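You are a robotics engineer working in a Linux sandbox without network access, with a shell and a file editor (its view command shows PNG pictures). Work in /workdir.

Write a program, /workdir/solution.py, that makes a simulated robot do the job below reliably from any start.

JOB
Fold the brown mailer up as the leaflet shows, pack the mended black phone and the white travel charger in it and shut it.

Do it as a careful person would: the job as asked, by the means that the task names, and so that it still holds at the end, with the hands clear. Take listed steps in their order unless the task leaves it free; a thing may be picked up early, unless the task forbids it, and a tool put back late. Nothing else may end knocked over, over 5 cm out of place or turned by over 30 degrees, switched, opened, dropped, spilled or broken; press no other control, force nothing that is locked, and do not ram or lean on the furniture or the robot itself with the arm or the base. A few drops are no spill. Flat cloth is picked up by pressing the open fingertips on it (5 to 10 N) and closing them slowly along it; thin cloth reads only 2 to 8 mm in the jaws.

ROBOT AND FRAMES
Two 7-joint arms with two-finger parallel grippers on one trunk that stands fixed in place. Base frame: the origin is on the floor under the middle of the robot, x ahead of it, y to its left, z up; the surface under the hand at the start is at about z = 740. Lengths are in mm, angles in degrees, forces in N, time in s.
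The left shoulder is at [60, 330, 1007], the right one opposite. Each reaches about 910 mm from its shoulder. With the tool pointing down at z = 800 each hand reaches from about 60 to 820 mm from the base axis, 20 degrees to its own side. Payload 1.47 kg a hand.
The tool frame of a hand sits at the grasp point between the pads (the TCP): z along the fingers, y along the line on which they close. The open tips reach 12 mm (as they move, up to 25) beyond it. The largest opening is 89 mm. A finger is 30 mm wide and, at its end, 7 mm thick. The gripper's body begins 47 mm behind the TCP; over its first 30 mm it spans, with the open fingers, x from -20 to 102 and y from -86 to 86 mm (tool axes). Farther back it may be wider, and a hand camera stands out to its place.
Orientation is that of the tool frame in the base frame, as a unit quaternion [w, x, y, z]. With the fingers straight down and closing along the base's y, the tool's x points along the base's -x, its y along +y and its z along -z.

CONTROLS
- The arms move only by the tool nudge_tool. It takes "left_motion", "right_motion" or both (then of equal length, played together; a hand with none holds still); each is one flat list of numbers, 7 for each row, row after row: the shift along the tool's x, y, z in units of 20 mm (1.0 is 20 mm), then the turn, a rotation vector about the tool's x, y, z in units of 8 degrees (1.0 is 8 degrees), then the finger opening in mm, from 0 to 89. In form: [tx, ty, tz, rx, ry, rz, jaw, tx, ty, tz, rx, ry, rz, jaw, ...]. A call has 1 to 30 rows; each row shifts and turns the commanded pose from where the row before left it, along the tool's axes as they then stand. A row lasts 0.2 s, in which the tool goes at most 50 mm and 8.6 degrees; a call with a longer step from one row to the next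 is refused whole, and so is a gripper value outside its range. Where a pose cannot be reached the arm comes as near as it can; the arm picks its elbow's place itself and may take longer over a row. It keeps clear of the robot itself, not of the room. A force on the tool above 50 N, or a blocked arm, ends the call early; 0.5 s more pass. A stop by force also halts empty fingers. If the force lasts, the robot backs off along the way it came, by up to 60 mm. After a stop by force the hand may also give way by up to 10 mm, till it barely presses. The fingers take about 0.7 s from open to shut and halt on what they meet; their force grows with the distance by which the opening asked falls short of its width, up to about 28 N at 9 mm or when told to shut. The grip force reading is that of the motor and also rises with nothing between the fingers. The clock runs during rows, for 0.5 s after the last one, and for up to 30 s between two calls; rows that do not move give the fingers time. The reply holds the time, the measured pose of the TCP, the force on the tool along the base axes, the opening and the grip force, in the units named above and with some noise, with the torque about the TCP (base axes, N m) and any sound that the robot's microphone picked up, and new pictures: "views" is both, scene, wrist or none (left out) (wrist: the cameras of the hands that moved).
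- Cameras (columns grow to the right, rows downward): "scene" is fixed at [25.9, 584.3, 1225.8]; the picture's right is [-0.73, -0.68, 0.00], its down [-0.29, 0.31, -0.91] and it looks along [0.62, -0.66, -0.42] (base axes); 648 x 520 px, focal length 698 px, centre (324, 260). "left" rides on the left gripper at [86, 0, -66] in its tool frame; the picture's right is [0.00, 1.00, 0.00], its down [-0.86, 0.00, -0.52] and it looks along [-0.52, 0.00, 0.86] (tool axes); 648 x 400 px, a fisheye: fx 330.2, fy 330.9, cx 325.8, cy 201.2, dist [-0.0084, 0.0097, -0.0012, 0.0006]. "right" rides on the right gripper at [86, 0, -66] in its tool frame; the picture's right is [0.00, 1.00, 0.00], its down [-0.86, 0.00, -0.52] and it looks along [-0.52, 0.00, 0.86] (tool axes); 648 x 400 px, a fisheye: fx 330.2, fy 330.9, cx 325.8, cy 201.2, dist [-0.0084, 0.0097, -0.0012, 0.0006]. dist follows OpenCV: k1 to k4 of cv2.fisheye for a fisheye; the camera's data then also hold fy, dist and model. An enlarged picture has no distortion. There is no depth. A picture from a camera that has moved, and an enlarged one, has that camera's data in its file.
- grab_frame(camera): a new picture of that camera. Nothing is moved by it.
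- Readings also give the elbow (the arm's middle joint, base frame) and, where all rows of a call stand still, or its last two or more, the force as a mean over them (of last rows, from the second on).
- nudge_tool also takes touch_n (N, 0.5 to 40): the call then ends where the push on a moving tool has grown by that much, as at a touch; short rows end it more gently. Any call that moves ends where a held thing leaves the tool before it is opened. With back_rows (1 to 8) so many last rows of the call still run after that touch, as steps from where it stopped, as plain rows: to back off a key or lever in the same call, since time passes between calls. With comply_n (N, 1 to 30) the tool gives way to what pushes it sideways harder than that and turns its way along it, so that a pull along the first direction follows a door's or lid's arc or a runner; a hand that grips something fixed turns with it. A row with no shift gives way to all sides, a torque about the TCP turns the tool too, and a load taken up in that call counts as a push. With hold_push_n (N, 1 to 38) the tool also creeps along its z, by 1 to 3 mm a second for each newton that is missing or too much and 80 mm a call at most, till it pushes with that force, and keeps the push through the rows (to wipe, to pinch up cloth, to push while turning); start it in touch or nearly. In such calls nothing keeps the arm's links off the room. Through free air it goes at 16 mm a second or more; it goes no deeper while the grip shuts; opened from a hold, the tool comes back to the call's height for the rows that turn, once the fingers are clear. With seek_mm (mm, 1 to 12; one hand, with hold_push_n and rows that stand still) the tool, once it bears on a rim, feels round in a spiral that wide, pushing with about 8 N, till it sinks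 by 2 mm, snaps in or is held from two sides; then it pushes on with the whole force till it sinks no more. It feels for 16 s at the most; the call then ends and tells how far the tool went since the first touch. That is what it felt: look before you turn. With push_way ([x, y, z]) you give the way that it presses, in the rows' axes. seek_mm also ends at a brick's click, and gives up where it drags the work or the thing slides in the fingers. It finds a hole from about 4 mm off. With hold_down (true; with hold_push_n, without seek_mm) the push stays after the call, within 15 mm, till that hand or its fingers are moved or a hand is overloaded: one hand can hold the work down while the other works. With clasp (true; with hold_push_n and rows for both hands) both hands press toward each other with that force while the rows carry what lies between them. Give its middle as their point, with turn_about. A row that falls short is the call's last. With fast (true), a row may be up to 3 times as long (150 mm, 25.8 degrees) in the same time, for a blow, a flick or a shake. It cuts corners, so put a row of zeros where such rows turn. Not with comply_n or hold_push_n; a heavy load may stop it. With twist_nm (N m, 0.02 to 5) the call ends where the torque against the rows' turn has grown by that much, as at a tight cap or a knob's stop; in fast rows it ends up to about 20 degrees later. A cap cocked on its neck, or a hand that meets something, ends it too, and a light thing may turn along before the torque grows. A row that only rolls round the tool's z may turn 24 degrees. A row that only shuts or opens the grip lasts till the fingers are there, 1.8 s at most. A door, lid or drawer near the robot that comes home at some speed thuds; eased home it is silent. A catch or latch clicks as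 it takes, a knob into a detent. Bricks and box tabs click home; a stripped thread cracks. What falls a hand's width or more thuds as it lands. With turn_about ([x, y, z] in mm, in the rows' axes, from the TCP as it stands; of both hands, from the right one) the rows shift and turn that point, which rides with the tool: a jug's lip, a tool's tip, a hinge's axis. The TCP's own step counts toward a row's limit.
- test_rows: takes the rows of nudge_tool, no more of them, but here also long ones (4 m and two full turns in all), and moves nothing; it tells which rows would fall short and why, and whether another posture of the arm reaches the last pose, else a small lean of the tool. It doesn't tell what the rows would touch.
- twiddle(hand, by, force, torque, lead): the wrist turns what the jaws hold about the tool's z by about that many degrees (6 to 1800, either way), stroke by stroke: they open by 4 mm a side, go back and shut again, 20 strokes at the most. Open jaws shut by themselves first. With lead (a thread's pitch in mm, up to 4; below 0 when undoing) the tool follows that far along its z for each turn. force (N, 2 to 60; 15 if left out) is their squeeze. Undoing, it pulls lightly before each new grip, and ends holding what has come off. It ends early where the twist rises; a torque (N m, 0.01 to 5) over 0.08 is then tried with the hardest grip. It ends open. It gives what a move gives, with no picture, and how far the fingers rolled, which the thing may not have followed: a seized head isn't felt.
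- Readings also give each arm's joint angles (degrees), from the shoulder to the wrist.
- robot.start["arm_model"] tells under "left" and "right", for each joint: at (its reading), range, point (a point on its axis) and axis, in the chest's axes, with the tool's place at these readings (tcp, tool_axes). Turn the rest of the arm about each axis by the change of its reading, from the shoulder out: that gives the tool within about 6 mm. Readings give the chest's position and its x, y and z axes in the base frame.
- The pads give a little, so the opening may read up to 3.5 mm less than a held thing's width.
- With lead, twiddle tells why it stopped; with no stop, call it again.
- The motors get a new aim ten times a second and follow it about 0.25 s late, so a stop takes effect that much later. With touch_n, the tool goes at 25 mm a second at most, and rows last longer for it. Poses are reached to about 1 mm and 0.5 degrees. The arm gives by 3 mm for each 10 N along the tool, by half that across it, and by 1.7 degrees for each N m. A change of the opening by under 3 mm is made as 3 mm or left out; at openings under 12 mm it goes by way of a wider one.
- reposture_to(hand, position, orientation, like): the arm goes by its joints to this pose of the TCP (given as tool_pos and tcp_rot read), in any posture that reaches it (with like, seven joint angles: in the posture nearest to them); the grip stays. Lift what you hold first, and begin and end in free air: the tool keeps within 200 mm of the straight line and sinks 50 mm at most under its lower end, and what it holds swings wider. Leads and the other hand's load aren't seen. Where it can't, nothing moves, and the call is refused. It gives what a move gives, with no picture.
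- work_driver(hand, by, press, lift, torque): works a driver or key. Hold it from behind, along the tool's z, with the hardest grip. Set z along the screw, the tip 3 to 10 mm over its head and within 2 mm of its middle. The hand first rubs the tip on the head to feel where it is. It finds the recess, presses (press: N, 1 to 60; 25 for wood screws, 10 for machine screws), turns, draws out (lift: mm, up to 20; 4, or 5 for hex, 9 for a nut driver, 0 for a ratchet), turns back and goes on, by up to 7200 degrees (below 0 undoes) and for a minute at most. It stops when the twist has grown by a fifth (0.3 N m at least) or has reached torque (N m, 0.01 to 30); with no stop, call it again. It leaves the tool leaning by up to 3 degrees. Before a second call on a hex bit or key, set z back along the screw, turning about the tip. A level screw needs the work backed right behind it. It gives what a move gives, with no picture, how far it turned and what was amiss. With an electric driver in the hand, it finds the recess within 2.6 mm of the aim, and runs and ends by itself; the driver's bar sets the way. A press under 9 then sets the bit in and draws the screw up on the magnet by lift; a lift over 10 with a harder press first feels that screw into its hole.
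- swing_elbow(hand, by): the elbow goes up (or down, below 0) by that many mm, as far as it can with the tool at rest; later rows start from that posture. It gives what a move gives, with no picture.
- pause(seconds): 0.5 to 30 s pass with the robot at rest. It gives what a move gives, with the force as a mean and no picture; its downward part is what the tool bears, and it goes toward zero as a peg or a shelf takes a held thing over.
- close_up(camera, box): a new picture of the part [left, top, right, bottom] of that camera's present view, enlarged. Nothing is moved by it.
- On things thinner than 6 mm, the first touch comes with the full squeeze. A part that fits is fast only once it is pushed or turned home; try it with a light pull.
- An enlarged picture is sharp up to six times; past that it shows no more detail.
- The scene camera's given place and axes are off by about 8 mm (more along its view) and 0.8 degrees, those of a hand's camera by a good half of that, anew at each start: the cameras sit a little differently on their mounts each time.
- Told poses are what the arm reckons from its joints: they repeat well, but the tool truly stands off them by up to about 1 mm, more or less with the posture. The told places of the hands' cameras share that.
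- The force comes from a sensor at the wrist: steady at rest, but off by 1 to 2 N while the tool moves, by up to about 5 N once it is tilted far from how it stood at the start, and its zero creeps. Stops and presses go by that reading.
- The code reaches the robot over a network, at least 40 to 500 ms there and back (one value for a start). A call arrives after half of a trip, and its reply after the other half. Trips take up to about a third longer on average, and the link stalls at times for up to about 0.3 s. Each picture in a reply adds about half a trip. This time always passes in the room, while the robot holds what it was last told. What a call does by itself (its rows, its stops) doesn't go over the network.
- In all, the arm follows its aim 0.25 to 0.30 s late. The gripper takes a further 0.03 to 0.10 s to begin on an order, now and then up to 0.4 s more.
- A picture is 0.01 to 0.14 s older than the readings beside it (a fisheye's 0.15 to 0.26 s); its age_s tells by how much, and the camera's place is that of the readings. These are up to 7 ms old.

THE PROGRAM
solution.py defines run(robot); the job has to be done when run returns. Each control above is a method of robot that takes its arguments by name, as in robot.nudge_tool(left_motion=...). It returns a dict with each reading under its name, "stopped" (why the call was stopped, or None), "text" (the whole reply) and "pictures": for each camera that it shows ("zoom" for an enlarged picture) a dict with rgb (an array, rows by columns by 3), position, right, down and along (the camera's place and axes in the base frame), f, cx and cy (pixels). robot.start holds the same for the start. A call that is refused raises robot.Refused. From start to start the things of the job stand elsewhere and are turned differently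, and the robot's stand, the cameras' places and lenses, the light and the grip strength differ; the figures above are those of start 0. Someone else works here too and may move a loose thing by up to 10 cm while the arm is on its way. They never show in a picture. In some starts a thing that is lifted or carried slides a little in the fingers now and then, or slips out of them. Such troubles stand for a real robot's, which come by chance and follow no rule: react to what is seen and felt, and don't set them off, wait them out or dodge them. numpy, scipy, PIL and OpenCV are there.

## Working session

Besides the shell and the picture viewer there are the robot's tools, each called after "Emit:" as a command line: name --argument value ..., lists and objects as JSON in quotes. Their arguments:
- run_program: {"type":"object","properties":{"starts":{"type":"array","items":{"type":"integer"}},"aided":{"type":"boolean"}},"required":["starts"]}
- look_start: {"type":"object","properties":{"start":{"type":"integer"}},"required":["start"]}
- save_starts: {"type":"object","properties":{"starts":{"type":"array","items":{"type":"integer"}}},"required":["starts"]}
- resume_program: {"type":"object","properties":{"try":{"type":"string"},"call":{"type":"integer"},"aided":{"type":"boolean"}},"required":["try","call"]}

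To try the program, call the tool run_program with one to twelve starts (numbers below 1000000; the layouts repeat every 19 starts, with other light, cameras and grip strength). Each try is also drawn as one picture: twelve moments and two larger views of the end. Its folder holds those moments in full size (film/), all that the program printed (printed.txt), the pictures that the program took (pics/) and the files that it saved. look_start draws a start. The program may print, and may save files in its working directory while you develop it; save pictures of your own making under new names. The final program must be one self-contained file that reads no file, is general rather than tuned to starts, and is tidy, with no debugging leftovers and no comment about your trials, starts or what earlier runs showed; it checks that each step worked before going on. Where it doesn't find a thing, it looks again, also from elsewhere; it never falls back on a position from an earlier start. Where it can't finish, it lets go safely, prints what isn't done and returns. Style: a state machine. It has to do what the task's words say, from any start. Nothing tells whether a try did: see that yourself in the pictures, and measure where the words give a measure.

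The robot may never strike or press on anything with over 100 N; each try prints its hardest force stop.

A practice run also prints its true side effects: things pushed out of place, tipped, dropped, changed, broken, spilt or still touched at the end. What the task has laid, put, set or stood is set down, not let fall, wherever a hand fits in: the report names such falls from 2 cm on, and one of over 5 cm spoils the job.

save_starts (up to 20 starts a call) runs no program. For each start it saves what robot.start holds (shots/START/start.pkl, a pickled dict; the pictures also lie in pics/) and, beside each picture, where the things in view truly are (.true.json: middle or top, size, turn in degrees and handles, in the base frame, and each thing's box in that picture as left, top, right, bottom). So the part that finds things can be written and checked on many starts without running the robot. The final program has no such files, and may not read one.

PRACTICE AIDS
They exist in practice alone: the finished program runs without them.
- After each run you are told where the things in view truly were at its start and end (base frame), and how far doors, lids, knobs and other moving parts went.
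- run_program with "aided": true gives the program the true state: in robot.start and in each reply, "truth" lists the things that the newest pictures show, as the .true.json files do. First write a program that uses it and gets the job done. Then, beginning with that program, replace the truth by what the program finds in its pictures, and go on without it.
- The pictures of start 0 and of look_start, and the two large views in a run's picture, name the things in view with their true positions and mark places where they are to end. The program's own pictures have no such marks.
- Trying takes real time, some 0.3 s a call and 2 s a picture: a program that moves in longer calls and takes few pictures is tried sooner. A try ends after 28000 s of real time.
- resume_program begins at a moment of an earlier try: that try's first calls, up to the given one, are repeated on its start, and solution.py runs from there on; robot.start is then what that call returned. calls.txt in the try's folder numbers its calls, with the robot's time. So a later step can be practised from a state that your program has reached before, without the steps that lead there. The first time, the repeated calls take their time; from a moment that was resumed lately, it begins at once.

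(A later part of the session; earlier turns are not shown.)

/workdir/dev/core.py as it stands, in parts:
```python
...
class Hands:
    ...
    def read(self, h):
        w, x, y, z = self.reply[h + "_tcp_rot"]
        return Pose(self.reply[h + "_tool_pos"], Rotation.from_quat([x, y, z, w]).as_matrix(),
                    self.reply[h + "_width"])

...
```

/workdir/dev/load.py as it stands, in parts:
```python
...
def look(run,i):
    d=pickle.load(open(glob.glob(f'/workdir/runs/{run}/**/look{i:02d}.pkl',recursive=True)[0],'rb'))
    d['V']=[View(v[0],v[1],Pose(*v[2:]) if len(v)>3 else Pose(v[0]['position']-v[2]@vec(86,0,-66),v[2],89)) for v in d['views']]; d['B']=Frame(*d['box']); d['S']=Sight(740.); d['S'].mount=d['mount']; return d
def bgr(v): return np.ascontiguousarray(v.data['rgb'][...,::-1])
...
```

```bash
cd /workdir/dev; cat sight.py; cat dbg.py aid.py load.py mk.sh
```

```text
def panels():
    """The blank's panels: parent, a point and the axis of the hinge, and the outline when flat."""
    def rect(u0, u1, v0, v1):
        return [(u0, v0), (u1, v0), (u1, v1), (u0, v1)]

    out = {"base": (None, (0, 0), X, rect(-88.3, 88.3, -51.5, 51.5)),
           "back": ("base", (0, 51.5), X, rect(-85, 85, 51.5, 112.5)),
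           "front": ("base", (0, -51.5), -X, rect(-85, 85, -112.5, -51.5)),
           "lid": ("back", (0, 112.5), X, rect(-77, 77, 112.5, 212)),
           "tuck": ("lid", (0, 212), X, [(-73, 212), (73, 212), (73, 250), (57, 268), (-57, 268), (-73, 250)])}
    ear = [(85, 55), (129, 55), (132, 58.5), (132, 95), (107, 109.5), (85, 111)]
    wing = [(77, 115), (100, 123), (118, 140), (129.5, 158), (129.5, 188), (77, 206)]
    for h, s in SIGN.items():
        for name, parent, u, outline in (
                ("back ear", "back", 85, ear), ("front ear", "front", 85, np.multiply(ear, (1, -1))),
                ("wing", "lid", 77, wing), ("wall", "base", 88.3, rect(88.3, 149.5, -53, 53)),
                ("ridge", h + " wall", 149.5, rect(149.5, 156, -50, 50)),
                ("lining", h + " ridge", 156, [(156, -50), (215, -46), (215, 46), (156, 50)])):
            out[f"{h} {name}"] = (parent, (s * u, 0), -s * Y, np.multiply(outline, (s, 1)))
    return {name: (parent, vec(*at, 1.5), axis, cv2.convexHull(np.float32(outline))[:, 0].astype(float))
            for name, (parent, at, axis, outline) in out.items()}


PANELS = panels()


def within(outline, points):
    """How deep the points lie inside a convex outline; below 0 outside."""
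    along = np.roll(outline, -1, 0) - outline
    inward = along[:, ::-1] * (-1, 1) / np.linalg.norm(along, axis=1, keepdims=True)
    return (points[..., :2] @ inward.T - (outline * inward).sum(1)).min(-1)


def border(outline, pitch=5.0):
    """Points along a convex outline, and the outward direction at each."""
    points, normals = [], []
    for a, b in zip(outline, np.roll(outline, -1, 0)):
        n = int(np.linalg.norm(b - a) / pitch)
        points += [(*(a + (b - a) * (i + 0.5) / n), 0) for i in range(n)]
        normals += [unit((b[1] - a[1], a[0] - b[0], 0))] * n
    return np.array(points), np.array(normals)


def rim(names):
    """The outline that these panels show against the table when they lie flat."""
    points, normals = (np.vstack(a) for a in zip(*(border(PANELS[name][3]) for name in names)))
    bare = np.all([within(p[3], points + k * normals) < -0.5 for p in PANELS.values() for k in (4, 8)], 0)
    return points[bare], normals[bare]


class View:
    """A picture of a hand's camera. `grey` is about 0 on the wood, 0.2 on card and 0.6 on uncoloured things."""

    def __init__(self, picture, hand, pose):
        self.data, self.hand, self.R = picture, hand, pose.R
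        self.rgb = picture["rgb"].astype(np.float32) + 4
        soft = cv2.GaussianBlur(self.rgb, (0, 0), 0.7)
        self.light = np.log(soft.mean(-1))
        self.grey = np.log(soft[..., 2] / soft[..., 0])
        warm = self.grey < np.percentile(self.grey, 15) + 0.25
        self.grey -= np.percentile(self.grey[warm], 40)
        self.light -= np.median(self.light[warm])
        fingers = np.zeros(self.grey.shape, np.uint8)
        y, z = pose.jaw / 2, tip_reach(pose.jaw)
        for side in (1, -1):
            corners = [(x, side * a, b) for x in (-19, 19) for a, b in ((y - 3, z + 3), (y + 12, z + 3), (y + 40, z - 58), (y - 10, z - 58))]
            uv = self.project(pose.p + np.array(corners) @ pose.R.T, np.zeros(6))
            cv2.fillConvexPoly(fingers, cv2.convexHull(np.int32(np.clip(uv, -5000, 5000))), 1)
        self.grey[fingers > 0] = self.light[fingers > 0] = np.nan

    def place(self, mount):
        """The camera's position and axes, put right by the mount's shift and turn."""
        axes = np.array([self.data[k] for k in ("right", "down", "along")])
        return self.data["position"] + self.R @ mount[:3], axes @ turn(self.R @ np.radians(mount[3:])).T

    def project(self, points, mount):
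        position, axes = self.place(mount)
        x, y, z = np.moveaxis((points - position) @ axes.T, -1, 0)
        c = self.data
        if "dist" in c:
            r = np.hypot(x, y) + 1e-9
            a = np.arctan2(r, z)
            k = a * np.polyval([*c["dist"][::-1], 1], a * a) / r
        else:
            k = 1 / np.maximum(z, 1e-3)
        return np.stack([c["cx"] + c["f"] * k * x, c["cy"] + c.get("fy", c["f"]) * k * y], -1)


def sample(image, uv):
    """The image's values at these pixels; NaN outside it."""
    return ndimage.map_coordinates(image, [uv[..., 1], uv[..., 0]], order=1, cval=np.nan)


class Plan:
    """A grid over the table, seen from above."""

    def __init__(self, low, high, cell):
        self.low, self.cell = np.array(low, float), cell
        self.xy = np.stack(np.meshgrid(*(np.arange(a, b, cell) for a, b in zip(low, high)), indexing="ij"), -1)
        self.shape = self.xy.shape[:2]

    def at(self, z):
        return np.dstack([self.xy, np.full(self.shape, z)])

    def index(self, points):
        return np.round((np.asarray(points)[..., :2] - self.low) / self.cell).astype(np.int32)

    def distance(self, mask):
        """How far each cell is from the mask."""
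        return ndimage.distance_transform_edt(~mask) * self.cell


class Sight:
    """Finds things in views; learns how the cameras sit from the flat blank."""

    def __init__(self, table):
        self.table = table
        self.mount = {h: np.zeros(6) for h in HANDS}

    def pixels(self, view, points):
        return view.project(points, self.mount[view.hand])

    def search_flat(self, views, names, plan, yaws):
        """The pose at which the flat panels' outline best matches steps from wood to card, and how well."""
        slope, seen = np.zeros((2, *plan.shape)), np.zeros(plan.shape)
        for view in views:
            grey = sample(view.grey, self.pixels(view, plan.at(self.table + 2)))
            good = ndimage.binary_erosion(grey < 0.4, iterations=2)
            grey = np.where(grey < 0.4, grey, 0.1)
            for i, order in enumerate(((1, 0), (0, 1))):
                slope[i] += good * np.clip(ndimage.gaussian_filter(grey, 1.2, order) / 0.05, -1, 1)
            seen += good
        slope = np.float32(ndimage.gaussian_filter(slope / np.sqrt(np.maximum(seen, 1)), (0, 0.8, 0.8)))
        points, normals = rim(names)
        stencil, best = Plan((-280, -280), (280 + plan.cell, 280 + plan.cell), plan.cell), (-1.0, None)
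        for yaw in yaws:
            kernel = np.zeros((2, *stencil.shape), np.float32)
            for i in range(2):
                np.add.at(kernel[i], tuple(stencil.index(points @ rot(Z, yaw).T).T), -(normals @ rot(Z, yaw).T)[:, i])
            score = sum(cv2.filter2D(s, -1, k, borderType=cv2.BORDER_CONSTANT) for s, k in zip(slope, kernel))
            top = np.unravel_index(score.argmax(), score.shape)
            if score[top] / len(points) > best[0]:
                best = score[top] / len(points), Frame((*plan.xy[top], self.table), yaw)
        return best

    def flat_edges(self, view, box, names, reach):
        """Where the steps from card to wood are: model points, their pixels, and the direction across per mm."""
        points, normals = rim(names)
        facing = (box.local(view.place(self.mount[view.hand])[0]) - points) * normals
        points = points + np.where(facing.sum(1) > 0, RIM_NEAR, 3.0)[:, None] * Z
        offsets = np.arange(-reach - 4, reach + 4.1, 0.5)
        strip = (points[:, None, None] + normals[:, None, None] * offsets[:, None, None]
                 + np.cross(Z, normals)[:, None, None] * np.arange(-2, 3)[:, None])
        uv = self.pixels(view, box.world(strip))
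        profile = sample(view.grey, uv).mean(2)
        good = profile.max(1) < 0.45
        fall = -ndimage.gaussian_filter1d(profile, 2.5, order=1)[:, 7:-7]
        i = np.clip(np.nan_to_num(fall).argmax(1), 1, fall.shape[1] - 2)
        rows = np.arange(len(i))
        a, b, c = (fall[rows, i + k] for k in (-1, 0, 1))
        good &= (b > 0.008) & (b >= a) & (b >= c)
        across, along = (uv[rows, i + 8, 2] - uv[rows, i + 6, 2]), uv[rows, i + 7, 3] - uv[rows, i + 7, 1]
        found = uv[rows, i + 7, 2] + across * (0.25 * (a - c) / np.minimum(a - 2 * b + c, -1e-9))[:, None]
        normal = along[:, ::-1] * (1, -1)
        normal /= np.linalg.norm(normal, axis=1, keepdims=True)
        return points[good], found[good], normal[good]

    def fit_flat(self, views, box, names, calibrate=False):
        """Refines the pose by the flat panels' outline; returns it with the number of points that agree."""
        def unpack(x):
            mounts = dict(zip(HANDS, x[3:].reshape(2, 6))) if calibrate else self.mount
            return Frame((x[0], x[1], self.table), x[2]), mounts

        def misfit(x):
            frame, mounts = unpack(x)
            out = [((view.project(frame.world(points), mounts[view.hand]) - found) * normal).sum(1)
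                   for view, (points, found, normal) in zip(views, edges)]
            return np.concatenate(out + [x[3:] / np.resize((6, 6, 6, 0.6, 0.6, 0.6), len(x) - 3)])

        x = np.r_[box.o[:2], box.yaw, np.ravel(list(self.mount.values())) if calibrate else []]
        for reach in (12, 8, 4, 3) if calibrate else (8, 4, 3):
            edges = [self.flat_edges(view, box, names, reach) for view in views]
            if sum(len(e[0]) for e in edges) < 20:
                return box, 0
            fit = least_squares(misfit, x, loss="cauchy", f_scale=reach / 4, x_scale="jac", diff_step=None)
            x = fit.x
            box, self.mount = unpack(x)
        self.last = fit.fun, edges
        return box, int((np.abs(fit.fun) < 1.5).sum())

    def bare(self, views, plan):
        """The cells that most views show as wood or flat card."""
        votes = np.zeros(plan.shape)
        for view in views:
            uv = self.pixels(view, plan.at(self.table))
            grey = sample(view.grey, uv)
            votes += np.where((abs(grey) < 0.32) & (sample(view.light, uv) > -0.8), 1.1, -1.0 * np.isfinite(grey))
        labels, _ = ndimage.label(ndimage.binary_opening(votes > 0, iterations=2))
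        return labels == np.bincount(labels[labels > 0], minlength=2)[1:].argmax() + 1

    def thing(self, views, name, plan, allowed=True, floor=0.0):
        """Finds the phone or the charger by its top face; returns a frame with u along it, and its width."""
        length, width, height, shade = THINGS[name]
        stencil = Plan((-72, -72), (72 + plan.cell, 72 + plan.cell), plan.cell).at(0)
        best = (0.5, None)
        for across, top, penalty in ((width, height, 0), (height, width, 0.1)):
            uvs = [self.pixels(view, plan.at(self.table + floor + top)) for view in views]
            grey = np.fmin.reduce([sample(view.grey, uv) for view, uv in zip(views, uvs)])
            light = np.fmax.reduce([sample(view.light, uv) for view, uv in zip(views, uvs)])
            plain = np.float32(np.clip((np.nan_to_num(grey, nan=0.3) - 0.18) / 0.3, 0, 1))
            own = plain * np.float32(np.where(np.nan_to_num(light) * shade > -0.1, 1, 0.6 if shade < 0 else 0))

            def match(yaw):
                u, v, _ = np.moveaxis(np.abs(stencil @ rot(Z, yaw)), -1, 0)
                out = np.maximum(u - length / 2, v - across / 2)
                inner = np.float32(np.clip(0.5 - out / plan.cell, 0, 1))
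                ring = (1 - inner) * (out < 12)
                score = cv2.filter2D(own, -1, inner / inner.sum()) - cv2.filter2D(plain, -1, ring / ring.sum())
                cell = np.unravel_index((score * allowed).argmax(), score.shape)
                return (score * allowed)[cell] - penalty, (Frame((*plan.xy[cell], self.table + floor), yaw), across)

            rough = max(map(match, range(0, 180, 12)), key=lambda m: m[0])[1][0].yaw
            best = max([best, *map(match, np.arange(rough - 7.5, rough + 8, 1.5))], key=lambda m: m[0])
        self.last = best[0]
        return best[1]
RIM_NEAR = 1.5
THINGS = {"phone": (110, 48, 16, -1), "charger": (50, 38, 22, 1)}

np.set_printoptions(precision=1, suppress=True, linewidth=200)
TRUE = {}
FRESH = []
SHOWN = {}
def _note(self, r):
    if r.get('truth') is not None:
        FRESH[:] = [t['name'].replace('brown mailer ', '') for t in r['truth']]
        for t in r['truth']: TRUE[t['name'].replace('brown mailer ', '')] = t
    extra = [l for l in r['text'].split('\n') if l and l != 'taken' and not l.startswith(('left_', 'right_', 'chest', 'time_s', 'left joints allow', 'right joints allow')) and 'as much as was asked' not in l and 'f, cx and cy' not in l]
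    if r.get('right_elbow') and r['right_elbow'][1] < -400: extra.append(f'ELBOW {r["right_elbow"]}')
    if extra: print('   >>', ' | '.join(extra)[:300])
Hands.note = _note
def true_frame():
    m = TRUE['brown mailer']; yaw = m['yaw']
    a = np.array(m['centre'][:2]); R = rot(Z, yaw)[:2, :2]
    piv = {'back wall': (0, 51.5), 'front wall': (0, -51.5), 'left outer wall': (-88.3, 0), 'right outer wall': (88.3, 0)}
    P = [(np.zeros(2), a)] + [(np.array(v), np.array(TRUE[n]['pivot'][:2])) for n, v in piv.items() if n in FRESH]
    L = np.array([p[0] for p in P]); Wd = np.array([p[1] for p in P])
    if len(P) > 2:
        l, w = L - L.mean(0), Wd - Wd.mean(0)
        y2 = np.degrees(np.arctan2((l[:, 0] * w[:, 1] - l[:, 1] * w[:, 0]).sum(), (l * w).sum()))
        yaw += .5 * np.clip(wrap(y2 - yaw), -.9, .9)
    o = (Wd - L @ rot(Z, yaw)[:2, :2].T).mean(0)
    return Frame([*o, 740], yaw)
def angles(tag=''):
    m = TRUE['brown mailer']
    short = lambda n: ''.join(w[0] for w in n.split()) if n != 'lid' else n
    print('   ', tag, 'box', m['centre'], m['yaw'], m['tilt'], ' '.join(f"{short(n)}={TRUE[n]['now']:.0f}" for n in sorted(FRESH) if 'now' in TRUE[n] and abs(TRUE[n]['now'] - SHOWN.get(n, 0)) > 1.9))
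    for n in FRESH:
        if 'now' in TRUE[n] and abs(TRUE[n]['now'] - SHOWN.get(n, 0)) > 1.9: SHOWN[n] = TRUE[n]['now']
def peek(H, cam='scene', tag=''):
    H.note(H.robot.grab_frame(camera=cam)); angles(tag)
def rep(H, B, tag='', hands=HANDS):
    print(f"[{H.reply['time_s']:.0f}] {tag}", *[f"| {h[0]} tip{B.local(H.read(h).tip)} F{H.force(h) @ B.M} w{H.width(h)}" for h in hands])
def joints(H, h): print('   ', h, np.round(H.reply[h + '_joint angles']))
import pickle
NAMES = {'back wall': 'back', 'front wall': 'front', 'lid': 'lid', 'tuck flap': 'tuck'}
for a, b in (('left', 'right'), ('right', 'left')):
    NAMES.update({f'{a} back ear': f'{b} back ear', f'{a} front ear': f'{b} front ear', f'{a} lid wing': f'{b} wing', f'{a} outer wall': f'{b} wall', f'{a} wall top': f'{b} ridge', f'{a} inner wall': f'{b} lining'})
LOG = [0]; STEP = ['']
def true_angles(): return {v: TRUE[k]['now'] for k, v in NAMES.items() if k in TRUE}
def log(J, views, tag):
    B = true_frame() if 'brown mailer' in TRUE else J.box
    pickle.dump(dict(tag=tag, step=STEP[0], views=[(v.data, v.hand, *v.pose) for v in views], box=(B.o, B.yaw), guess=(J.box.o, J.box.yaw), angles=true_angles(), fresh=[NAMES[k] for k in FRESH if k in NAMES], truth=dict(TRUE), mount=J.sight.mount, edge=J.edge, holder=J.holder, hands={h: (J.H.read(h).p, J.H.read(h).R, J.H.width(h)) for h in HANDS}), open(f'look{LOG[0]:02d}.pkl', 'wb'))
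    LOG[0] += 1
def mkview(p, h, P):
    v = View(p, h, P); v.pose = (P.p, P.R, P.jaw); return v
def _picture(self, h):
    r = self.robot.grab_frame(camera=h); self.H.note(r)
    return mkview(r['pictures'][h], h, self.H.read(h))
Job.picture = _picture
def _look(self, *hands):
    views = []
    for h in hands:
        v = self.picture(h); views.append(v)
        if self.angle['back'] > 30:
            c = np.clip(self.sight.pixels(v, self.box.world((0, 15, 75))), 150, (498, 250))
            r = self.robot.close_up(camera=h, box=[int(x) for x in (*(c - 150), *(c + 150))])
            views.append(mkview(r['pictures']['zoom'], h, self.H.read(h)))
    log(self, views, 'look')
    self.box = true_frame(); self.angle.update(true_angles()); angles(f'look{LOG[0]-1}')
Job.look = _look
def begin(robot, edge=None):
    if 'arm_model' not in robot.start: robot.start['arm_model'] = MODEL
    J = Job(robot); J.H.note(robot.start); J.edge = edge
    return J
ALL = 'survey clear_area drag_blank turn_blank raise_tuck back_wall front_wall turn_box right_ears left_ears left_wall right_wall phone charger lid_flaps last_wing shut'.split()
def attempt(J, *names):
    for n in names:
        STEP[0] = n
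        for k in range(3):
            print('==', n, 't=%.0f' % J.H.reply['time_s'])
            try:
                getattr(J, n)(); break
            except Trouble as e:
                print('TROUBLE', e); rep(J.H, true_frame()); peek(J.H)
                for h in HANDS: joints(J.H, h)
                if k == 2 or n not in ('clear_area', 'phone', 'charger', 'drag_blank', 'turn_blank'): return False
                J.recover()
    return True
MODEL = {'left': {'at': [44.23, -18.02, -7.76, 118.25, -2.42, 79.71, -142.59], 'range': [[-175.0, 175.0], [-116.0, 118.0], [-175.0, 175.0], [-3.0, 181.0], [-175.0, 175.0], [-95.0, 178.0], [-175.0, 175.0]], 'point': [[60.0, 330.0, 0.0], [60.0, 330.0, 0.0], [-5.0, 393.2, 278.6], [35.4, 363.8, 294.7], [316.6, 153.9, 309.2], [316.6, 153.9, 309.2], [376.9, 107.9, 212.1]], 'axis': [[0.0, 0.0, -1.0], [0.6975, 0.7165, 0.0], [0.2217, -0.2158, -0.9509], [0.5992, 0.7995, -0.0418], [-0.7826, 0.5959, 0.1801], [0.6058, 0.7956, -0.0002], [0.0013, -0.0007, 1.0]], 'slides': [False, False, False, False, False, False, False], 'tcp': [376.7, 108.0, 62.3], 'tool_axes': [[-1.0, -0.0022, 0.0013], [-0.0022, 1.0, 0.0007], [-0.0013, 0.0007, -1.0]]}, 'right': {'at': [-31.52, 24.92, 50.98, 89.62, -19.82, 74.98, -157.99], 'range': [[-175.0, 175.0], [-116.0, 118.0], [-175.0, 175.0], [-3.0, 181.0], [-175.0, 175.0], [-95.0, 178.0], [-175.0, 175.0]], 'point': [[60.0, -330.0, 0.0], [60.0, -330.0, 0.0], [165.2, -394.5, 265.7], [212.1, -375.4, 251.8], [546.1, -268.6, 233.5], [546.1, -268.6, 233.5], [616.6, -240.0, 136.5]], 'axis': [[0.0, 0.0, 1.0], [0.5228, 0.8525, 0.0], [0.3592, -0.2202, 0.9069], [-0.2716, 0.905, 0.3273], [0.8953, 0.3624, -0.2592], [-0.3752, 0.9269, -0.0001], [0.0001, -0.0001, -1.0]], 'slides': [False, False, False, False, False, False, False],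 'tcp': [616.6, -240.1, -13.3], 'tool_axes': [[-1.0, -0.0005, -0.0001], [-0.0005, 1.0, -0.0001], [0.0001, -0.0001, -1.0]]}}
exec(open('/workdir/dev/core.py').read()); exec(open('/workdir/dev/sight.py').read())
import json,glob,pickle,time,sys
np.set_printoptions(precision=2,suppress=True,linewidth=200)
def quatR(q): return Rotation.from_quat([*q[1:],q[0]]).as_matrix()
def shot(s):
    T={}
    for f in glob.glob(f'/workdir/shots/{s}/pics/*.true.json'):
        d=json.load(open(f)); d=d if isinstance(d,list) else d.get('things',d)
        for t in d: T[t['name']]=t
    st=pickle.load(open(f'/workdir/shots/{s}/start.pkl','rb'))
    return [View(st['pictures'][h],h,Pose(st[h+'_tool_pos'],quatR(st[h+'_tcp_rot']),89)) for h in HANDS],T
def look(run,i):
    d=pickle.load(open(glob.glob(f'/workdir/runs/{run}/**/look{i:02d}.pkl',recursive=True)[0],'rb'))
    d['V']=[View(v[0],v[1],Pose(*v[2:]) if len(v)>3 else Pose(v[0]['position']-v[2]@vec(86,0,-66),v[2],89)) for v in d['views']]; d['B']=Frame(*d['box']); d['S']=Sight(740.); d['S'].mount=d['mount']; return d
def bgr(v): return np.ascontiguousarray(v.data['rgb'][...,::-1])
def turbo(a,k=255,o=60): return cv2.applyColorMap(np.nan_to_num(a*k+o).clip(0,255).astype(np.uint8),cv2.COLORMAP_TURBO)
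#!/bin/bash
cd /workdir/dev; (cat core.py sight.py steps.py dbg.py aid.py; echo "def run(robot):"; echo "    $1") > /workdir/solution.py; python3 -m py_compile /workdir/solution.py
```

```bash
cd /workdir/runs; ls; cat 037_start6/printed.txt | tail -80; ls 037_start6 037_start6/film
```

```text
002_start0
003_start0
004_start0
005_start11
006_start11
007_start11
008_start11
009_start11
010_start0
011_start0
012_start0
013_start11
014_start11
015_start11
016_start11
017_start11
018_start11
019_start11
020_start11
021_start11
022_start11
023_start11
024_start11
025_start11
026_start11
027_start11
028_start11
029_start11
030_start11
031_start11
032_start11
033_start11
034_start11
035_start11
036_start12
036_start18
036_start2
036_start6
037_start12
037_start2
037_start6
037_start8
survey 1.1653289 1239 {'left': array([ 2.6,  6.9, -3.8,  0.3, -0.3, -0.1]), 'right': array([-6.8, -2.3, -5.8, -0.3,  0. , -0.1])}
edge 351 {'phone': (array([ 558., -276.,  740.]), np.float64(51.0), 48), 'charger': (array([555., 330., 740.]), np.float64(139.5), 38)}
== clear_area t=22
   seen 0.8967778 (array([ 558.5, -278.5,  740. ]), np.float64(52.5), 48) [ 558. -276.  740.]
park phone [ 558.5 -278.5  740. ] [ 44.5 -42.5   0. ] 61.53454314448105
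    look2 box [570.0, 65.0, 741.0] 177.0 0 
   seen 0.90582037 (array([554. , 333.5, 740. ]), np.float64(139.5), 38) [555. 330. 740.]
park charger [554.  333.5 740. ] [ 1.  41.5  0. ] 41.512046444375635
    look4 box [570.0, 65.0, 741.0] 177.0 0 
== drag_blank t=68
== turn_blank t=68
[82] table | l tip[136.1 162.5   0.6] F[-0.1 -0.2  0.5] w72.2 | r tip[-136.9  161.8    0.4] F[ 0.  -0.1  0.7] w72.2
[99] turned | l tip[117.8 161.6   0.2] F[-0.7  1.8  3.3] w72.5 | r tip[-119.5  163.4   -0.2] F[-2.9 -1.3  5.2] w72.9
   >> ELBOW [31.1, -436.9, 1282.9]
   >> ELBOW [31.1, -436.9, 1282.9]
    look5 box [484.0, -66.0, 742.0] 1.0 0 
turn [ 4.4 -2.3  0. ] 0.8583218404062336
== raise_tuck t=111
[130] seek | l tip[-0.5 36.   4.1] F[-0.1  8.1  5. ] w42.1
[132] leg | l tip[-0.5 31.7 23.1] F[ 1.3 10.5 -0.3] w42.5
    look6 box [486.0, -66.0, 742.0] 1.0 0 tf=27
== back_wall t=137
    look7 box [488.0, -68.0, 741.0] 1.0 0 bw=91 lbe=-30 lid=-12 rbe=-30 tf=21
== front_wall t=177
[202] seek | r tip[-25.   35.9   3.9] F[-0.6 10.5  5. ] w42.1
[204] leg | r tip[-24.9  31.2  24.9] F[ 1.  12.1 -0.4] w42.5
    look8 box [491.0, -63.0, 741.0] 1.0 0 bw=77 fw=85 lfe=-8 rfe=-8 tf=28
== turn_box t=240
    look9 box [479.0, 28.0, 742.0] 90.0 0 fw=90
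== right_ears t=258
    look10 box [479.0, 29.0, 742.0] 90.0 0 bw=89 lbe=86 lfe=86
== left_ears t=304
    look11 box [479.0, 29.0, 741.0] 90.0 0 
    look12 box [478.0, 29.0, 742.0] 90.0 0 
    look13 box [478.0, 29.0, 742.0] 90.0 0 rbe=88 rfe=88
== left_wall t=365
[378] seek | l tip[26.6 40.2  4.1] F[0.1 7.3 4.9] w42.1
[380] leg | l tip[25.6 34.  26.6] F[0.9 7.  0.9] w41.7
[400] squeezed | l tip[85.5 -1.2 11.9] F[ 0.2 -1.3  4. ] w9.4 | r tip[ -1.  -51.4  27.2] F[-1.3  0.2 -0.3] w3.1
   >> heard: click
[406] pressed | l tip[83.6 -0.7 64. ] F[ 0.6 -1.2  1. ] w0.0 | r tip[ -0.8 -51.3  27.1] F[-0.3  0.6 -0.3] w2.7
    look14 box [478.0, 29.0, 742.0] 90.0 0 riw=88 row=90 rwt=91
== right_wall t=408
    look15 box [478.0, 29.0, 741.0] 90.0 0 
    look16 box [478.0, 29.0, 742.0] 90.0 0 
[439] seek | r tip[26.8 38.7  4.1] F[-1.   7.4  5. ] w41.7
[441] leg | r tip[25.7 32.5 26.3] F[-0.7  7.1  1. ] w41.3
[463] squeezed | l tip[  1.  -52.4  27.5] F[ 0.3 -0.9 -0.3] w2.7 | r tip[85.2 -0.2 12.6] F[-1.8  0.2  3.5] w9.4
   >> heard: click
[468] pressed | l tip[  0.4 -52.6  27.5] F[-0.6 -0.9 -0.5] w2.7 | r tip[83.  -1.2 63.7] F[0.  1.  0.6] w0.0
    look17 box [478.0, 29.0, 742.0] 90.0 0 lbe=89 lfe=89 liw=87 low=90 lwt=92
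== phone t=472
    look18 box [478.0, 29.0, 741.0] 90.0 0 
   seen 0.8913607 (array([ 603.5, -323.5,  740. ]), np.float64(52.5), 48) [ 603. -321.  740.]
    look20 box [478.0, 29.0, 741.0] 90.0 0 
[504] down | r tip[ 0.7 -1.5 16. ] F[ 0.   0.2 -1. ] w48.0
[505] open | r tip[ 0.5 -1.4 17.1] F[-0.3  0.5 -0.6] w54.2
    look21 box [478.0, 27.0, 741.0] 90.0 0 
== charger t=514
   seen 0.90512156 (array([554., 374., 740.]), np.float64(139.5), 38) [555. 375. 740.]
    look23 box [478.0, 27.0, 741.0] 90.0 0 
[540] down | l tip[ 0.3 -1.4 28.7] F[ 0.7 -0.9  0.5] w37.8
[540] open | l tip[ 0.6 -1.3 29.1] F[ 0.6 -1.   0. ] w45.2
    look24 box [477.0, 27.0, 741.0] 90.0 0 
== lid_flaps t=550
clamp 3.1
    look25 box [470.0, 31.0, 741.0] 93.0 0 lid=-0
    look26 box [468.0, 31.0, 741.0] 93.0 0 llw=98
   >> ELBOW [-34.0, -402.9, 1280.1]
    right [ 37.  -3.  15. 118. -10.  57. 144.]
    look27 box [468.0, 30.0, 742.0] 93.0 0 tf=67
    look28 box [468.0, 30.0, 741.0] 93.0 0 
== last_wing t=616
pinch 3.9
    look29 box [457.0, 33.0, 741.0] 93.0 0 fw=81 liw=98 lwt=81 lid=32 riw=98 rwt=81 tf=116
    look30 box [465.0, 31.0, 742.0] 93.0 0 liw=105 lwt=74 lid=34 riw=105 rwt=74
    look31 box [441.0, 27.0, 741.0] 91.0 0 lid=14 rlw=17 tf=69
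== shut t=659
[677] pressed | r tip[  0.1 -52.1  65.1] F[1.9 1.  2.4] w53.8
    look32 box [459.0, 28.0, 741.0] 91.0 0 lid=50 riw=84 rlw=-3 rwt=95 tf=60
037_start6:
calls.txt
film
film.png
look00.pkl
look01.pkl
look02.pkl
look03.pkl
look04.pkl
look05.pkl
look06.pkl
look07.pkl
look08.pkl
look09.pkl
look10.pkl
look11.pkl
look12.pkl
look13.pkl
look14.pkl
look15.pkl
look16.pkl
look17.pkl
look18.pkl
look19.pkl
look20.pkl
look21.pkl
look22.pkl
look23.pkl
look24.pkl
look25.pkl
look26.pkl
look27.pkl
look28.pkl
look29.pkl
look30.pkl
look31.pkl
look32.pkl
pics
printed.txt
solution.py

037_start6/film:
00_0s.png
01_27s.png
02_61s.png
03_90s.png
04_118s.png
05_150s.png
06_225s.png
07_286s.png
08_354s.png
09_441s.png
10_607s.png
11_685s.png
```

```bash
cd /workdir/dev; grep -n "def lid_flaps" -A60 old/steps_v1.py; cat /workdir/runs/035*/printed.txt | tail -60
```

```text
261:    def lid_flaps(self):
262-        H, B = self.H, self.locate()
263-        self.lid = -12
264-        L = rot(X, self.lid)
265-        along = L @ lean(75, X)
266-        clamp = lambda back, jaw: B.pose(self.lid_point(self.lid, 63, 58, 0) - along * back, along, Z).opened(jaw)
267-        wing = self.wing_poses(B, "right")
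268-        H.travel({"left": clamp(90, 70), "right": wing[0]}, self.table + 245, B.o[1])
269-        H.go("left", clamp(0, 70), step=20)
270-        print('clamp', H.grip("left", 0)); peek(H, 'left'); rep(H, B); joints(H, 'left'); joints(H, 'right')
271-        self.crease("right", wing)
272-        tuck = self.crease_poses(B, self.lid_point(self.lid, 10, 99.5, 0), L @ Z, L @ -Z, -X)
273-        H.travel({"right": tuck[0]}, self.table + 245, B.o[1]); joints(H, 'right')
274-        self.crease("right", tuck)
275-        H.grip("left", 46)
276-        H.go("left", clamp(90, 46))
277-
278-    def last_wing(self):
279-        H, B = self.H, self.locate()
280-        wing = self.wing_poses(B, "left")
281-        H.go_both({"left": [wing[0]], "right": [self.pinch_pose(B, "right", 245, 60)]})
282-        H.go("right", self.pinch_pose(B, "right", 245, 40).shifted(B.way(-10 * Y)), self.pinch_pose(B, "right", 70, 40).shifted(B.way(-10 * Y)), self.pinch_pose(B, "right", 36, 40))
283-        print('pinch', H.grip("right", 0)); peek(H, 'right')
284-        self.crease("left", wing)
285-        H.grip("right", 30)
286-        H.lift({"right": 245 * Z + B.way(-20 * Y)})
287-
288-    def shut(self):
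289-        H, B = self.H, self.locate()
290-        def astride(angle, beta, r, jaw):
291-            tilt = angle - beta
292-            return B.pose(self.lid_point(angle, 0, 99.5 - r, -1.5), rot(X, tilt) @ -Z, -X, jaw, side=rot(X, tilt) @ Y, by=jaw / 2)
293-        a = self.lid
294-        H.travel({"left": self.rest("left"), "right": astride(a, 0, -40, 50).shifted(B.way(12 * Y))}, self.table + 245, B.o[1])
295-        H.go("right", astride(a, 0, 6, 50).shifted(B.way(12 * Y)), step=12)
296-        for k in ((a, 0, 19, 37), (5, 0, 19, 36), (20, 0, 19, 36), (30, 8, 24, 37), (40, 15, 28, 37), (48, 20, 30, 37), (55, 25, 32, 37), (66, 30, 34, 37), (72, 45, 32, 50), (80, 65, 28, 55), (88, 83, 24, 55)):
297-            H.go("right", astride(*k), step=8, spin=5, views='wrist'); angles(k); rep(H, B, '', ['right'])
298-        H.touch("right", -12 * Z, newtons=10); peek(H, 'right'); rep(H, B, '', ['right'])
299-        H.lift({"right": 60 * Z}); peek(H, 'right')
300-        H.wait(5); peek(H)
[481]  | l tip[ 62.5  50.7 119.2] F[2.7 1.7 4.4] w3.3 | r tip[-44.8  47.  109.7] F[-1.   0.4  0.9] w18.5
    rest box [432.0, 1.0, 741.0] 92.0 0 llw=92
   >> ELBOW [-55.1, -439.9, 1259.0]
    right [ 46. -15.  12. 132.  -9.  56. 153.]
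    2 box [432.0, 1.0, 741.0] 92.0 0 fw=90
[500]  | l tip[ 62.3  51.  119.2] F[0.5 1.2 4.3] w3.0 | r tip[ 11.2  72.5 195.1] F[-0.3  0.1 -0.3] w48.8
    3 box [432.0, 1.0, 741.0] 92.0 0 tf=46
[502]  | l tip[ 62.3  50.5 119.2] F[0.2 0.4 4.3] w3.0 | r tip[ 11.5  57.  181. ] F[0.8 1.5 2.1] w52.2
    4 box [432.0, 1.0, 741.0] 92.0 0 tf=79
[503]  | l tip[ 62.3  50.6 119.2] F[-0.2  0.3  3.8] w3.0 | r tip[ 11.5  47.5 163.1] F[0.6 0.2 4.5] w52.2
    5 box [432.0, 1.0, 741.0] 92.0 0 tf=106
[504]  | l tip[ 62.3  50.7 119.2] F[0.  0.2 4. ] w3.3 | r tip[ 10.7  43.1 149.9] F[1.4 0.5 4.7] w42.5
    6 box [432.0, 0.0, 741.0] 92.0 0 tf=134
[506]  | l tip[ 62.7  50.8 119.2] F[0.5 1.4 4.4] w3.0 | r tip[ 10.3  41.8 137.2] F[-0.1 -0.9  3.9] w30.0
    7 box [431.0, 0.0, 741.0] 92.0 0 tf=153
[507]  | l tip[ 62.6  50.8 119.1] F[0.9 2.4 4.4] w3.3 | r tip[ 10.1  44.3 131.3] F[-0.6 -2.6  3.8] w18.9
    rest box [431.0, 0.0, 741.0] 92.0 0 tf=89
== last_wing t=516
pinch 3.0
     box [432.0, 0.0, 742.0] 92.0 0 lid=-7
    2 box [433.0, 1.0, 743.0] 91.0 1 lid=-3 rlw=26
[525]  | l tip[111.1  68.6 105.8] F[1.1 2.8 0. ] w48.8 | r tip[  0.7 -51.5  37.6] F[-0.4 -1.8 -0.1] w3.3
    3 box [433.0, -1.0, 742.0] 92.0 1 rlw=61
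[526]  | l tip[ 96.6  53.9 108.8] F[ 3.1  1.6 -0.6] w51.4 | r tip[  1.  -51.3  37.6] F[-1.9 -0.7 -0.3] w3.0
    4 box [433.0, -1.0, 742.0] 92.0 0 rlw=103
[528]  | l tip[ 74.3  51.  109.2] F[2.9 2.  0.1] w51.4 | r tip[  1.1 -51.3  37.5] F[-1.8 -0.6 -0.2] w3.3
    5 box [433.0, -1.0, 742.0] 92.0 0 lid=-7 rlw=125
[529]  | l tip[ 60.7  49.  109.9] F[2.7 1.3 0.6] w41.4 | r tip[  1.4 -51.2  37.6] F[-1.9  0.1 -0.2] w3.3
    6 box [433.0, -1.0, 742.0] 92.0 0 lid=-9 rlw=142
[530]  | l tip[ 49.7  51.6 109.5] F[2.  0.3 0.9] w30.0 | r tip[  1.4 -51.2  37.7] F[-1.3  0.6 -0.3] w3.3
    7 box [433.0, -1.0, 742.0] 92.0 0 rlw=161
[532]  | l tip[ 44.5  55.8 108.5] F[1.8 0.  0.8] w18.1 | r tip[  1.2 -51.2  37.6] F[-1.2  1.  -0.2] w3.3
    rest box [433.0, 0.0, 742.0] 92.0 0 rlw=93
== shut t=541
    (-12, 0, 19, 37) box [433.0, 0.0, 741.0] 92.0 0 lid=-6 tf=118
[552]  | r tip[  0.5  50.9 145.6] F[ 0.2 -0.   1.3] w37.4
    (5, 0, 19, 36) box [434.0, 0.0, 742.0] 92.0 0 lid=3 tf=121
[554]  | r tip[  0.4  27.9 141.5] F[-0.5  0.7  0. ] w34.8
    (20, 0, 19, 36) box [434.0, -1.0, 741.0] 92.0 0 lid=18
[556]  | r tip[  0.1   8.3 133.2] F[0.3 1.2 2.1] w34.8
    (30, 8, 24, 37) box [434.0, 0.0, 741.0] 92.0 0 lid=26
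[558]  | r tip[  1.2  -2.2 122.8] F[1.3 1.  3.5] w37.7
    (40, 15, 28, 37) box [434.0, 0.0, 741.0] 92.0 0 lid=36
[559]  | r tip[  0.7 -10.3 112.2] F[0.9 0.7 3.8] w37.7
    (48, 20, 30, 37) box [434.0, 0.0, 741.0] 92.0 0 lid=43
[560]  | r tip[  0.7 -15.6 103.4] F[0.6 0.7 3.5] w37.4
    (55, 25, 32, 37) box [434.0, -1.0, 741.0] 92.0 0 lid=51
[561]  | r tip[  0.6 -19.7  95.2] F[0.8 0.2 3.7] w37.7
    (66, 30, 34, 37) box [434.0, -1.0, 741.0] 92.0 0 lid=62 tf=119
[562]  | r tip[  0.3 -23.7  81.6] F[ 0.5 -0.9  3.8] w37.4
    (72, 45, 32, 50) box [437.0, 1.0, 741.0] 92.0 0 lid=67 tf=105
[564]  | r tip[  1.1 -34.3  74.5] F[1.7 0.8 2.6] w50.3
    (80, 65, 28, 55) box [441.0, 1.0, 741.0] 92.0 0 lid=75 tf=102
[565]  | r tip[  0.7 -45.4  70.7] F[1.1 0.6 1.6] w54.8
    (88, 83, 24, 55) box [443.0, 1.0, 741.0] 92.0 0 lid=84 tf=95
[566]  | r tip[  0.5 -51.4  65.7] F[1.1 1.2 2.6] w54.8
     box [443.0, 1.0, 741.0] 92.0 0 lid=91 tf=89
[568]  | r tip[  0.5 -52.3  57.8] F[-1.2  2.6  9.1] w55.5
     box [443.0, 1.0, 741.0] 92.0 0 
     box [443.0, 1.0, 741.0] 92.0 0 
```

```bash
cd /workdir/runs/037_start6; grep -n "" calls.txt | sed -n '300,400p' | cut -c1-200; ls pics | tail -50
```

```text
300:300 520.1 s grab_frame
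301:301 521.8 s nudge_tool
302:302 523.6 s nudge_tool
303:303 525.3 s nudge_tool
304:304 531.0 s nudge_tool
305:305 531.0 s grab_frame
306:306 531.2 s close_up
307:307 532.6 s nudge_tool
308:308 535.9 s nudge_tool
309:309 539.5 s nudge_tool
310:310 540.5 s nudge_tool
311:311 544.7 s nudge_tool
312:312 546.1 s nudge_tool
313:313 548.7 s reposture_to
314:314 550.4 s nudge_tool
315:315 550.5 s grab_frame
316:316 550.6 s close_up
317:317 550.7 s grab_frame
318:318 550.9 s close_up
319:319 552.0 s nudge_tool
320:320 555.8 s reposture_to
321:321 557.5 s nudge_tool
322:322 559.1 s nudge_tool
323:323 560.5 s nudge_tool
324:324 560.6 s grab_frame
325:325 560.7 s close_up
326:326 561.8 s nudge_tool
327:327 565.8 s reposture_to
328:328 567.6 s nudge_tool
329:329 572.0 s nudge_tool
330:330 575.6 s pause
331:331 578.1 s nudge_tool
332:332 579.5 s nudge_tool
333:333 583.5 s reposture_to
334:334 584.7 s nudge_tool
335:335 584.8 s grab_frame
336:336 584.9 s close_up
337:337 586.0 s nudge_tool
338:338 588.9 s reposture_to
339:339 590.9 s nudge_tool
340:340 595.3 s nudge_tool
341:341 598.8 s pause
342:342 601.3 s nudge_tool
343:343 602.9 s nudge_tool
344:344 605.7 s reposture_to
345:345 607.0 s nudge_tool
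346:346 607.0 s grab_frame
347:347 607.2 s close_up
348:348 608.5 s nudge_tool
349:349 609.7 s nudge_tool
350:350 611.1 s nudge_tool
351:351 615.0 s reposture_to
352:352 616.2 s nudge_tool
353:353 616.3 s grab_frame
354:354 616.4 s close_up
355:355 616.5 s grab_frame
356:356 616.7 s close_up
357:357 617.8 s nudge_tool
358:358 620.1 s reposture_to
359:359 622.1 s nudge_tool
360:360 623.9 s nudge_tool
361:361 625.4 s nudge_tool
362:362 625.4 s grab_frame
363:363 625.6 s close_up
364:364 626.6 s nudge_tool
365:365 630.5 s reposture_to
366:366 632.3 s nudge_tool
367:367 636.9 s nudge_tool
368:368 640.5 s pause
369:369 643.0 s nudge_tool
370:370 644.5 s nudge_tool
371:371 648.4 s reposture_to
372:372 649.7 s nudge_tool
373:373 649.8 s grab_frame
374:374 649.9 s close_up
375:375 651.0 s nudge_tool
376:376 652.1 s nudge_tool
377:377 653.1 s nudge_tool
378:378 655.1 s nudge_tool
379:379 657.4 s reposture_to
380:380 659.2 s nudge_tool
381:381 659.3 s grab_frame
382:382 659.4 s close_up
383:383 659.6 s grab_frame
384:384 659.7 s close_up
385:385 660.8 s nudge_tool
386:386 663.6 s reposture_to
387:387 665.6 s nudge_tool
388:388 667.0 s nudge_tool
389:389 673.7 s nudge_tool
390:390 675.7 s nudge_tool
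391:391 677.4 s nudge_tool
392:392 678.4 s nudge_tool
393:393 680.4 s nudge_tool
394:394 683.0 s reposture_to
395:395 684.6 s nudge_tool
396:396 684.7 s grab_frame
397:397 684.8 s close_up
398:398 684.9 s grab_frame
399:399 685.1 s close_up
360_zoom.json
360_zoom.png
361_right.json
361_right.png
362_zoom.json
362_zoom.png
368_right.json
368_right.png
369_zoom.json
369_zoom.png
380_right.json
380_right.png
381_zoom.json
381_zoom.png
392_right.json
392_right.png
393_zoom.json
393_zoom.png
399_left.json
399_left.png
400_zoom.json
400_zoom.png
401_right.json
401_right.png
402_zoom.json
402_zoom.png
408_left.json
408_left.png
409_zoom.json
409_zoom.png
420_left.json
420_left.png
421_zoom.json
421_zoom.png
428_left.json
428_left.png
429_zoom.json
429_zoom.png
430_right.json
430_right.png
431_zoom.json
431_zoom.png
444_left.json
444_left.png
445_zoom.json
445_zoom.png
446_right.json
446_right.png
447_zoom.json
447_zoom.png
```

```bash
cd /workdir/dev; cat > /tmp/m.py <<'E'
exec(open('/workdir/dev/load.py').read())
run=sys.argv[1]; ims=[]
for i in map(int,sys.argv[2:]):
    d=look(run,i); print(i,d['step'],d['box'],{k:round(v) for k,v in d['angles'].items()})
    for v in d['V']:
        im=bgr(v)
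        if 'dist' not in v.data: im=cv2.resize(im,(400,400))
        ims.append(cv2.putText(im.copy(),f'{i}{v.hand[0]}',(5,20),0,.7,(0,0,255),2))
rows=[np.hstack(ims[k:k+2]) for k in range(0,len(ims),2)]
cv2.imwrite('/tmp/m.png',np.vstack(rows))
E
python3 /tmp/m.py 037_start6 24 25 26
```

```text
24 charger (array([477.  ,  27.33, 740.  ]), np.float64(90.0)) {'back': 89, 'front': 89, 'lid': -13, 'tuck': 27, 'right back ear': 89, 'right front ear': 89, 'right wing': 1, 'right wall': 90, 'right ridge': 92, 'right lining': 88, 'left back ear': 89, 'left front ear': 89, 'left wing': 1, 'left wall': 90, 'left ridge': 91, 'left lining': 89}
25 lid_flaps (array([469.96,  30.96, 740.  ]), np.float64(93.15311814064904)) {'back': 90, 'front': 89, 'lid': 0, 'tuck': 27, 'right back ear': 89, 'right front ear': 89, 'right wing': 1, 'right wall': 90, 'right ridge': 92, 'right lining': 88, 'left back ear': 89, 'left front ear': 89, 'left wing': 0, 'left wall': 90, 'left ridge': 91, 'left lining': 89}
26 lid_flaps (array([468.18,  31.46, 740.  ]), np.float64(93.06381368425072)) {'back': 91, 'front': 89, 'lid': -1, 'tuck': 27, 'right back ear': 89, 'right front ear': 89, 'right wing': 98, 'right wall': 90, 'right ridge': 92, 'right lining': 88, 'left back ear': 89, 'left front ear': 89, 'left wing': 0, 'left wall': 90, 'left ridge': 91, 'left lining': 89}
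```

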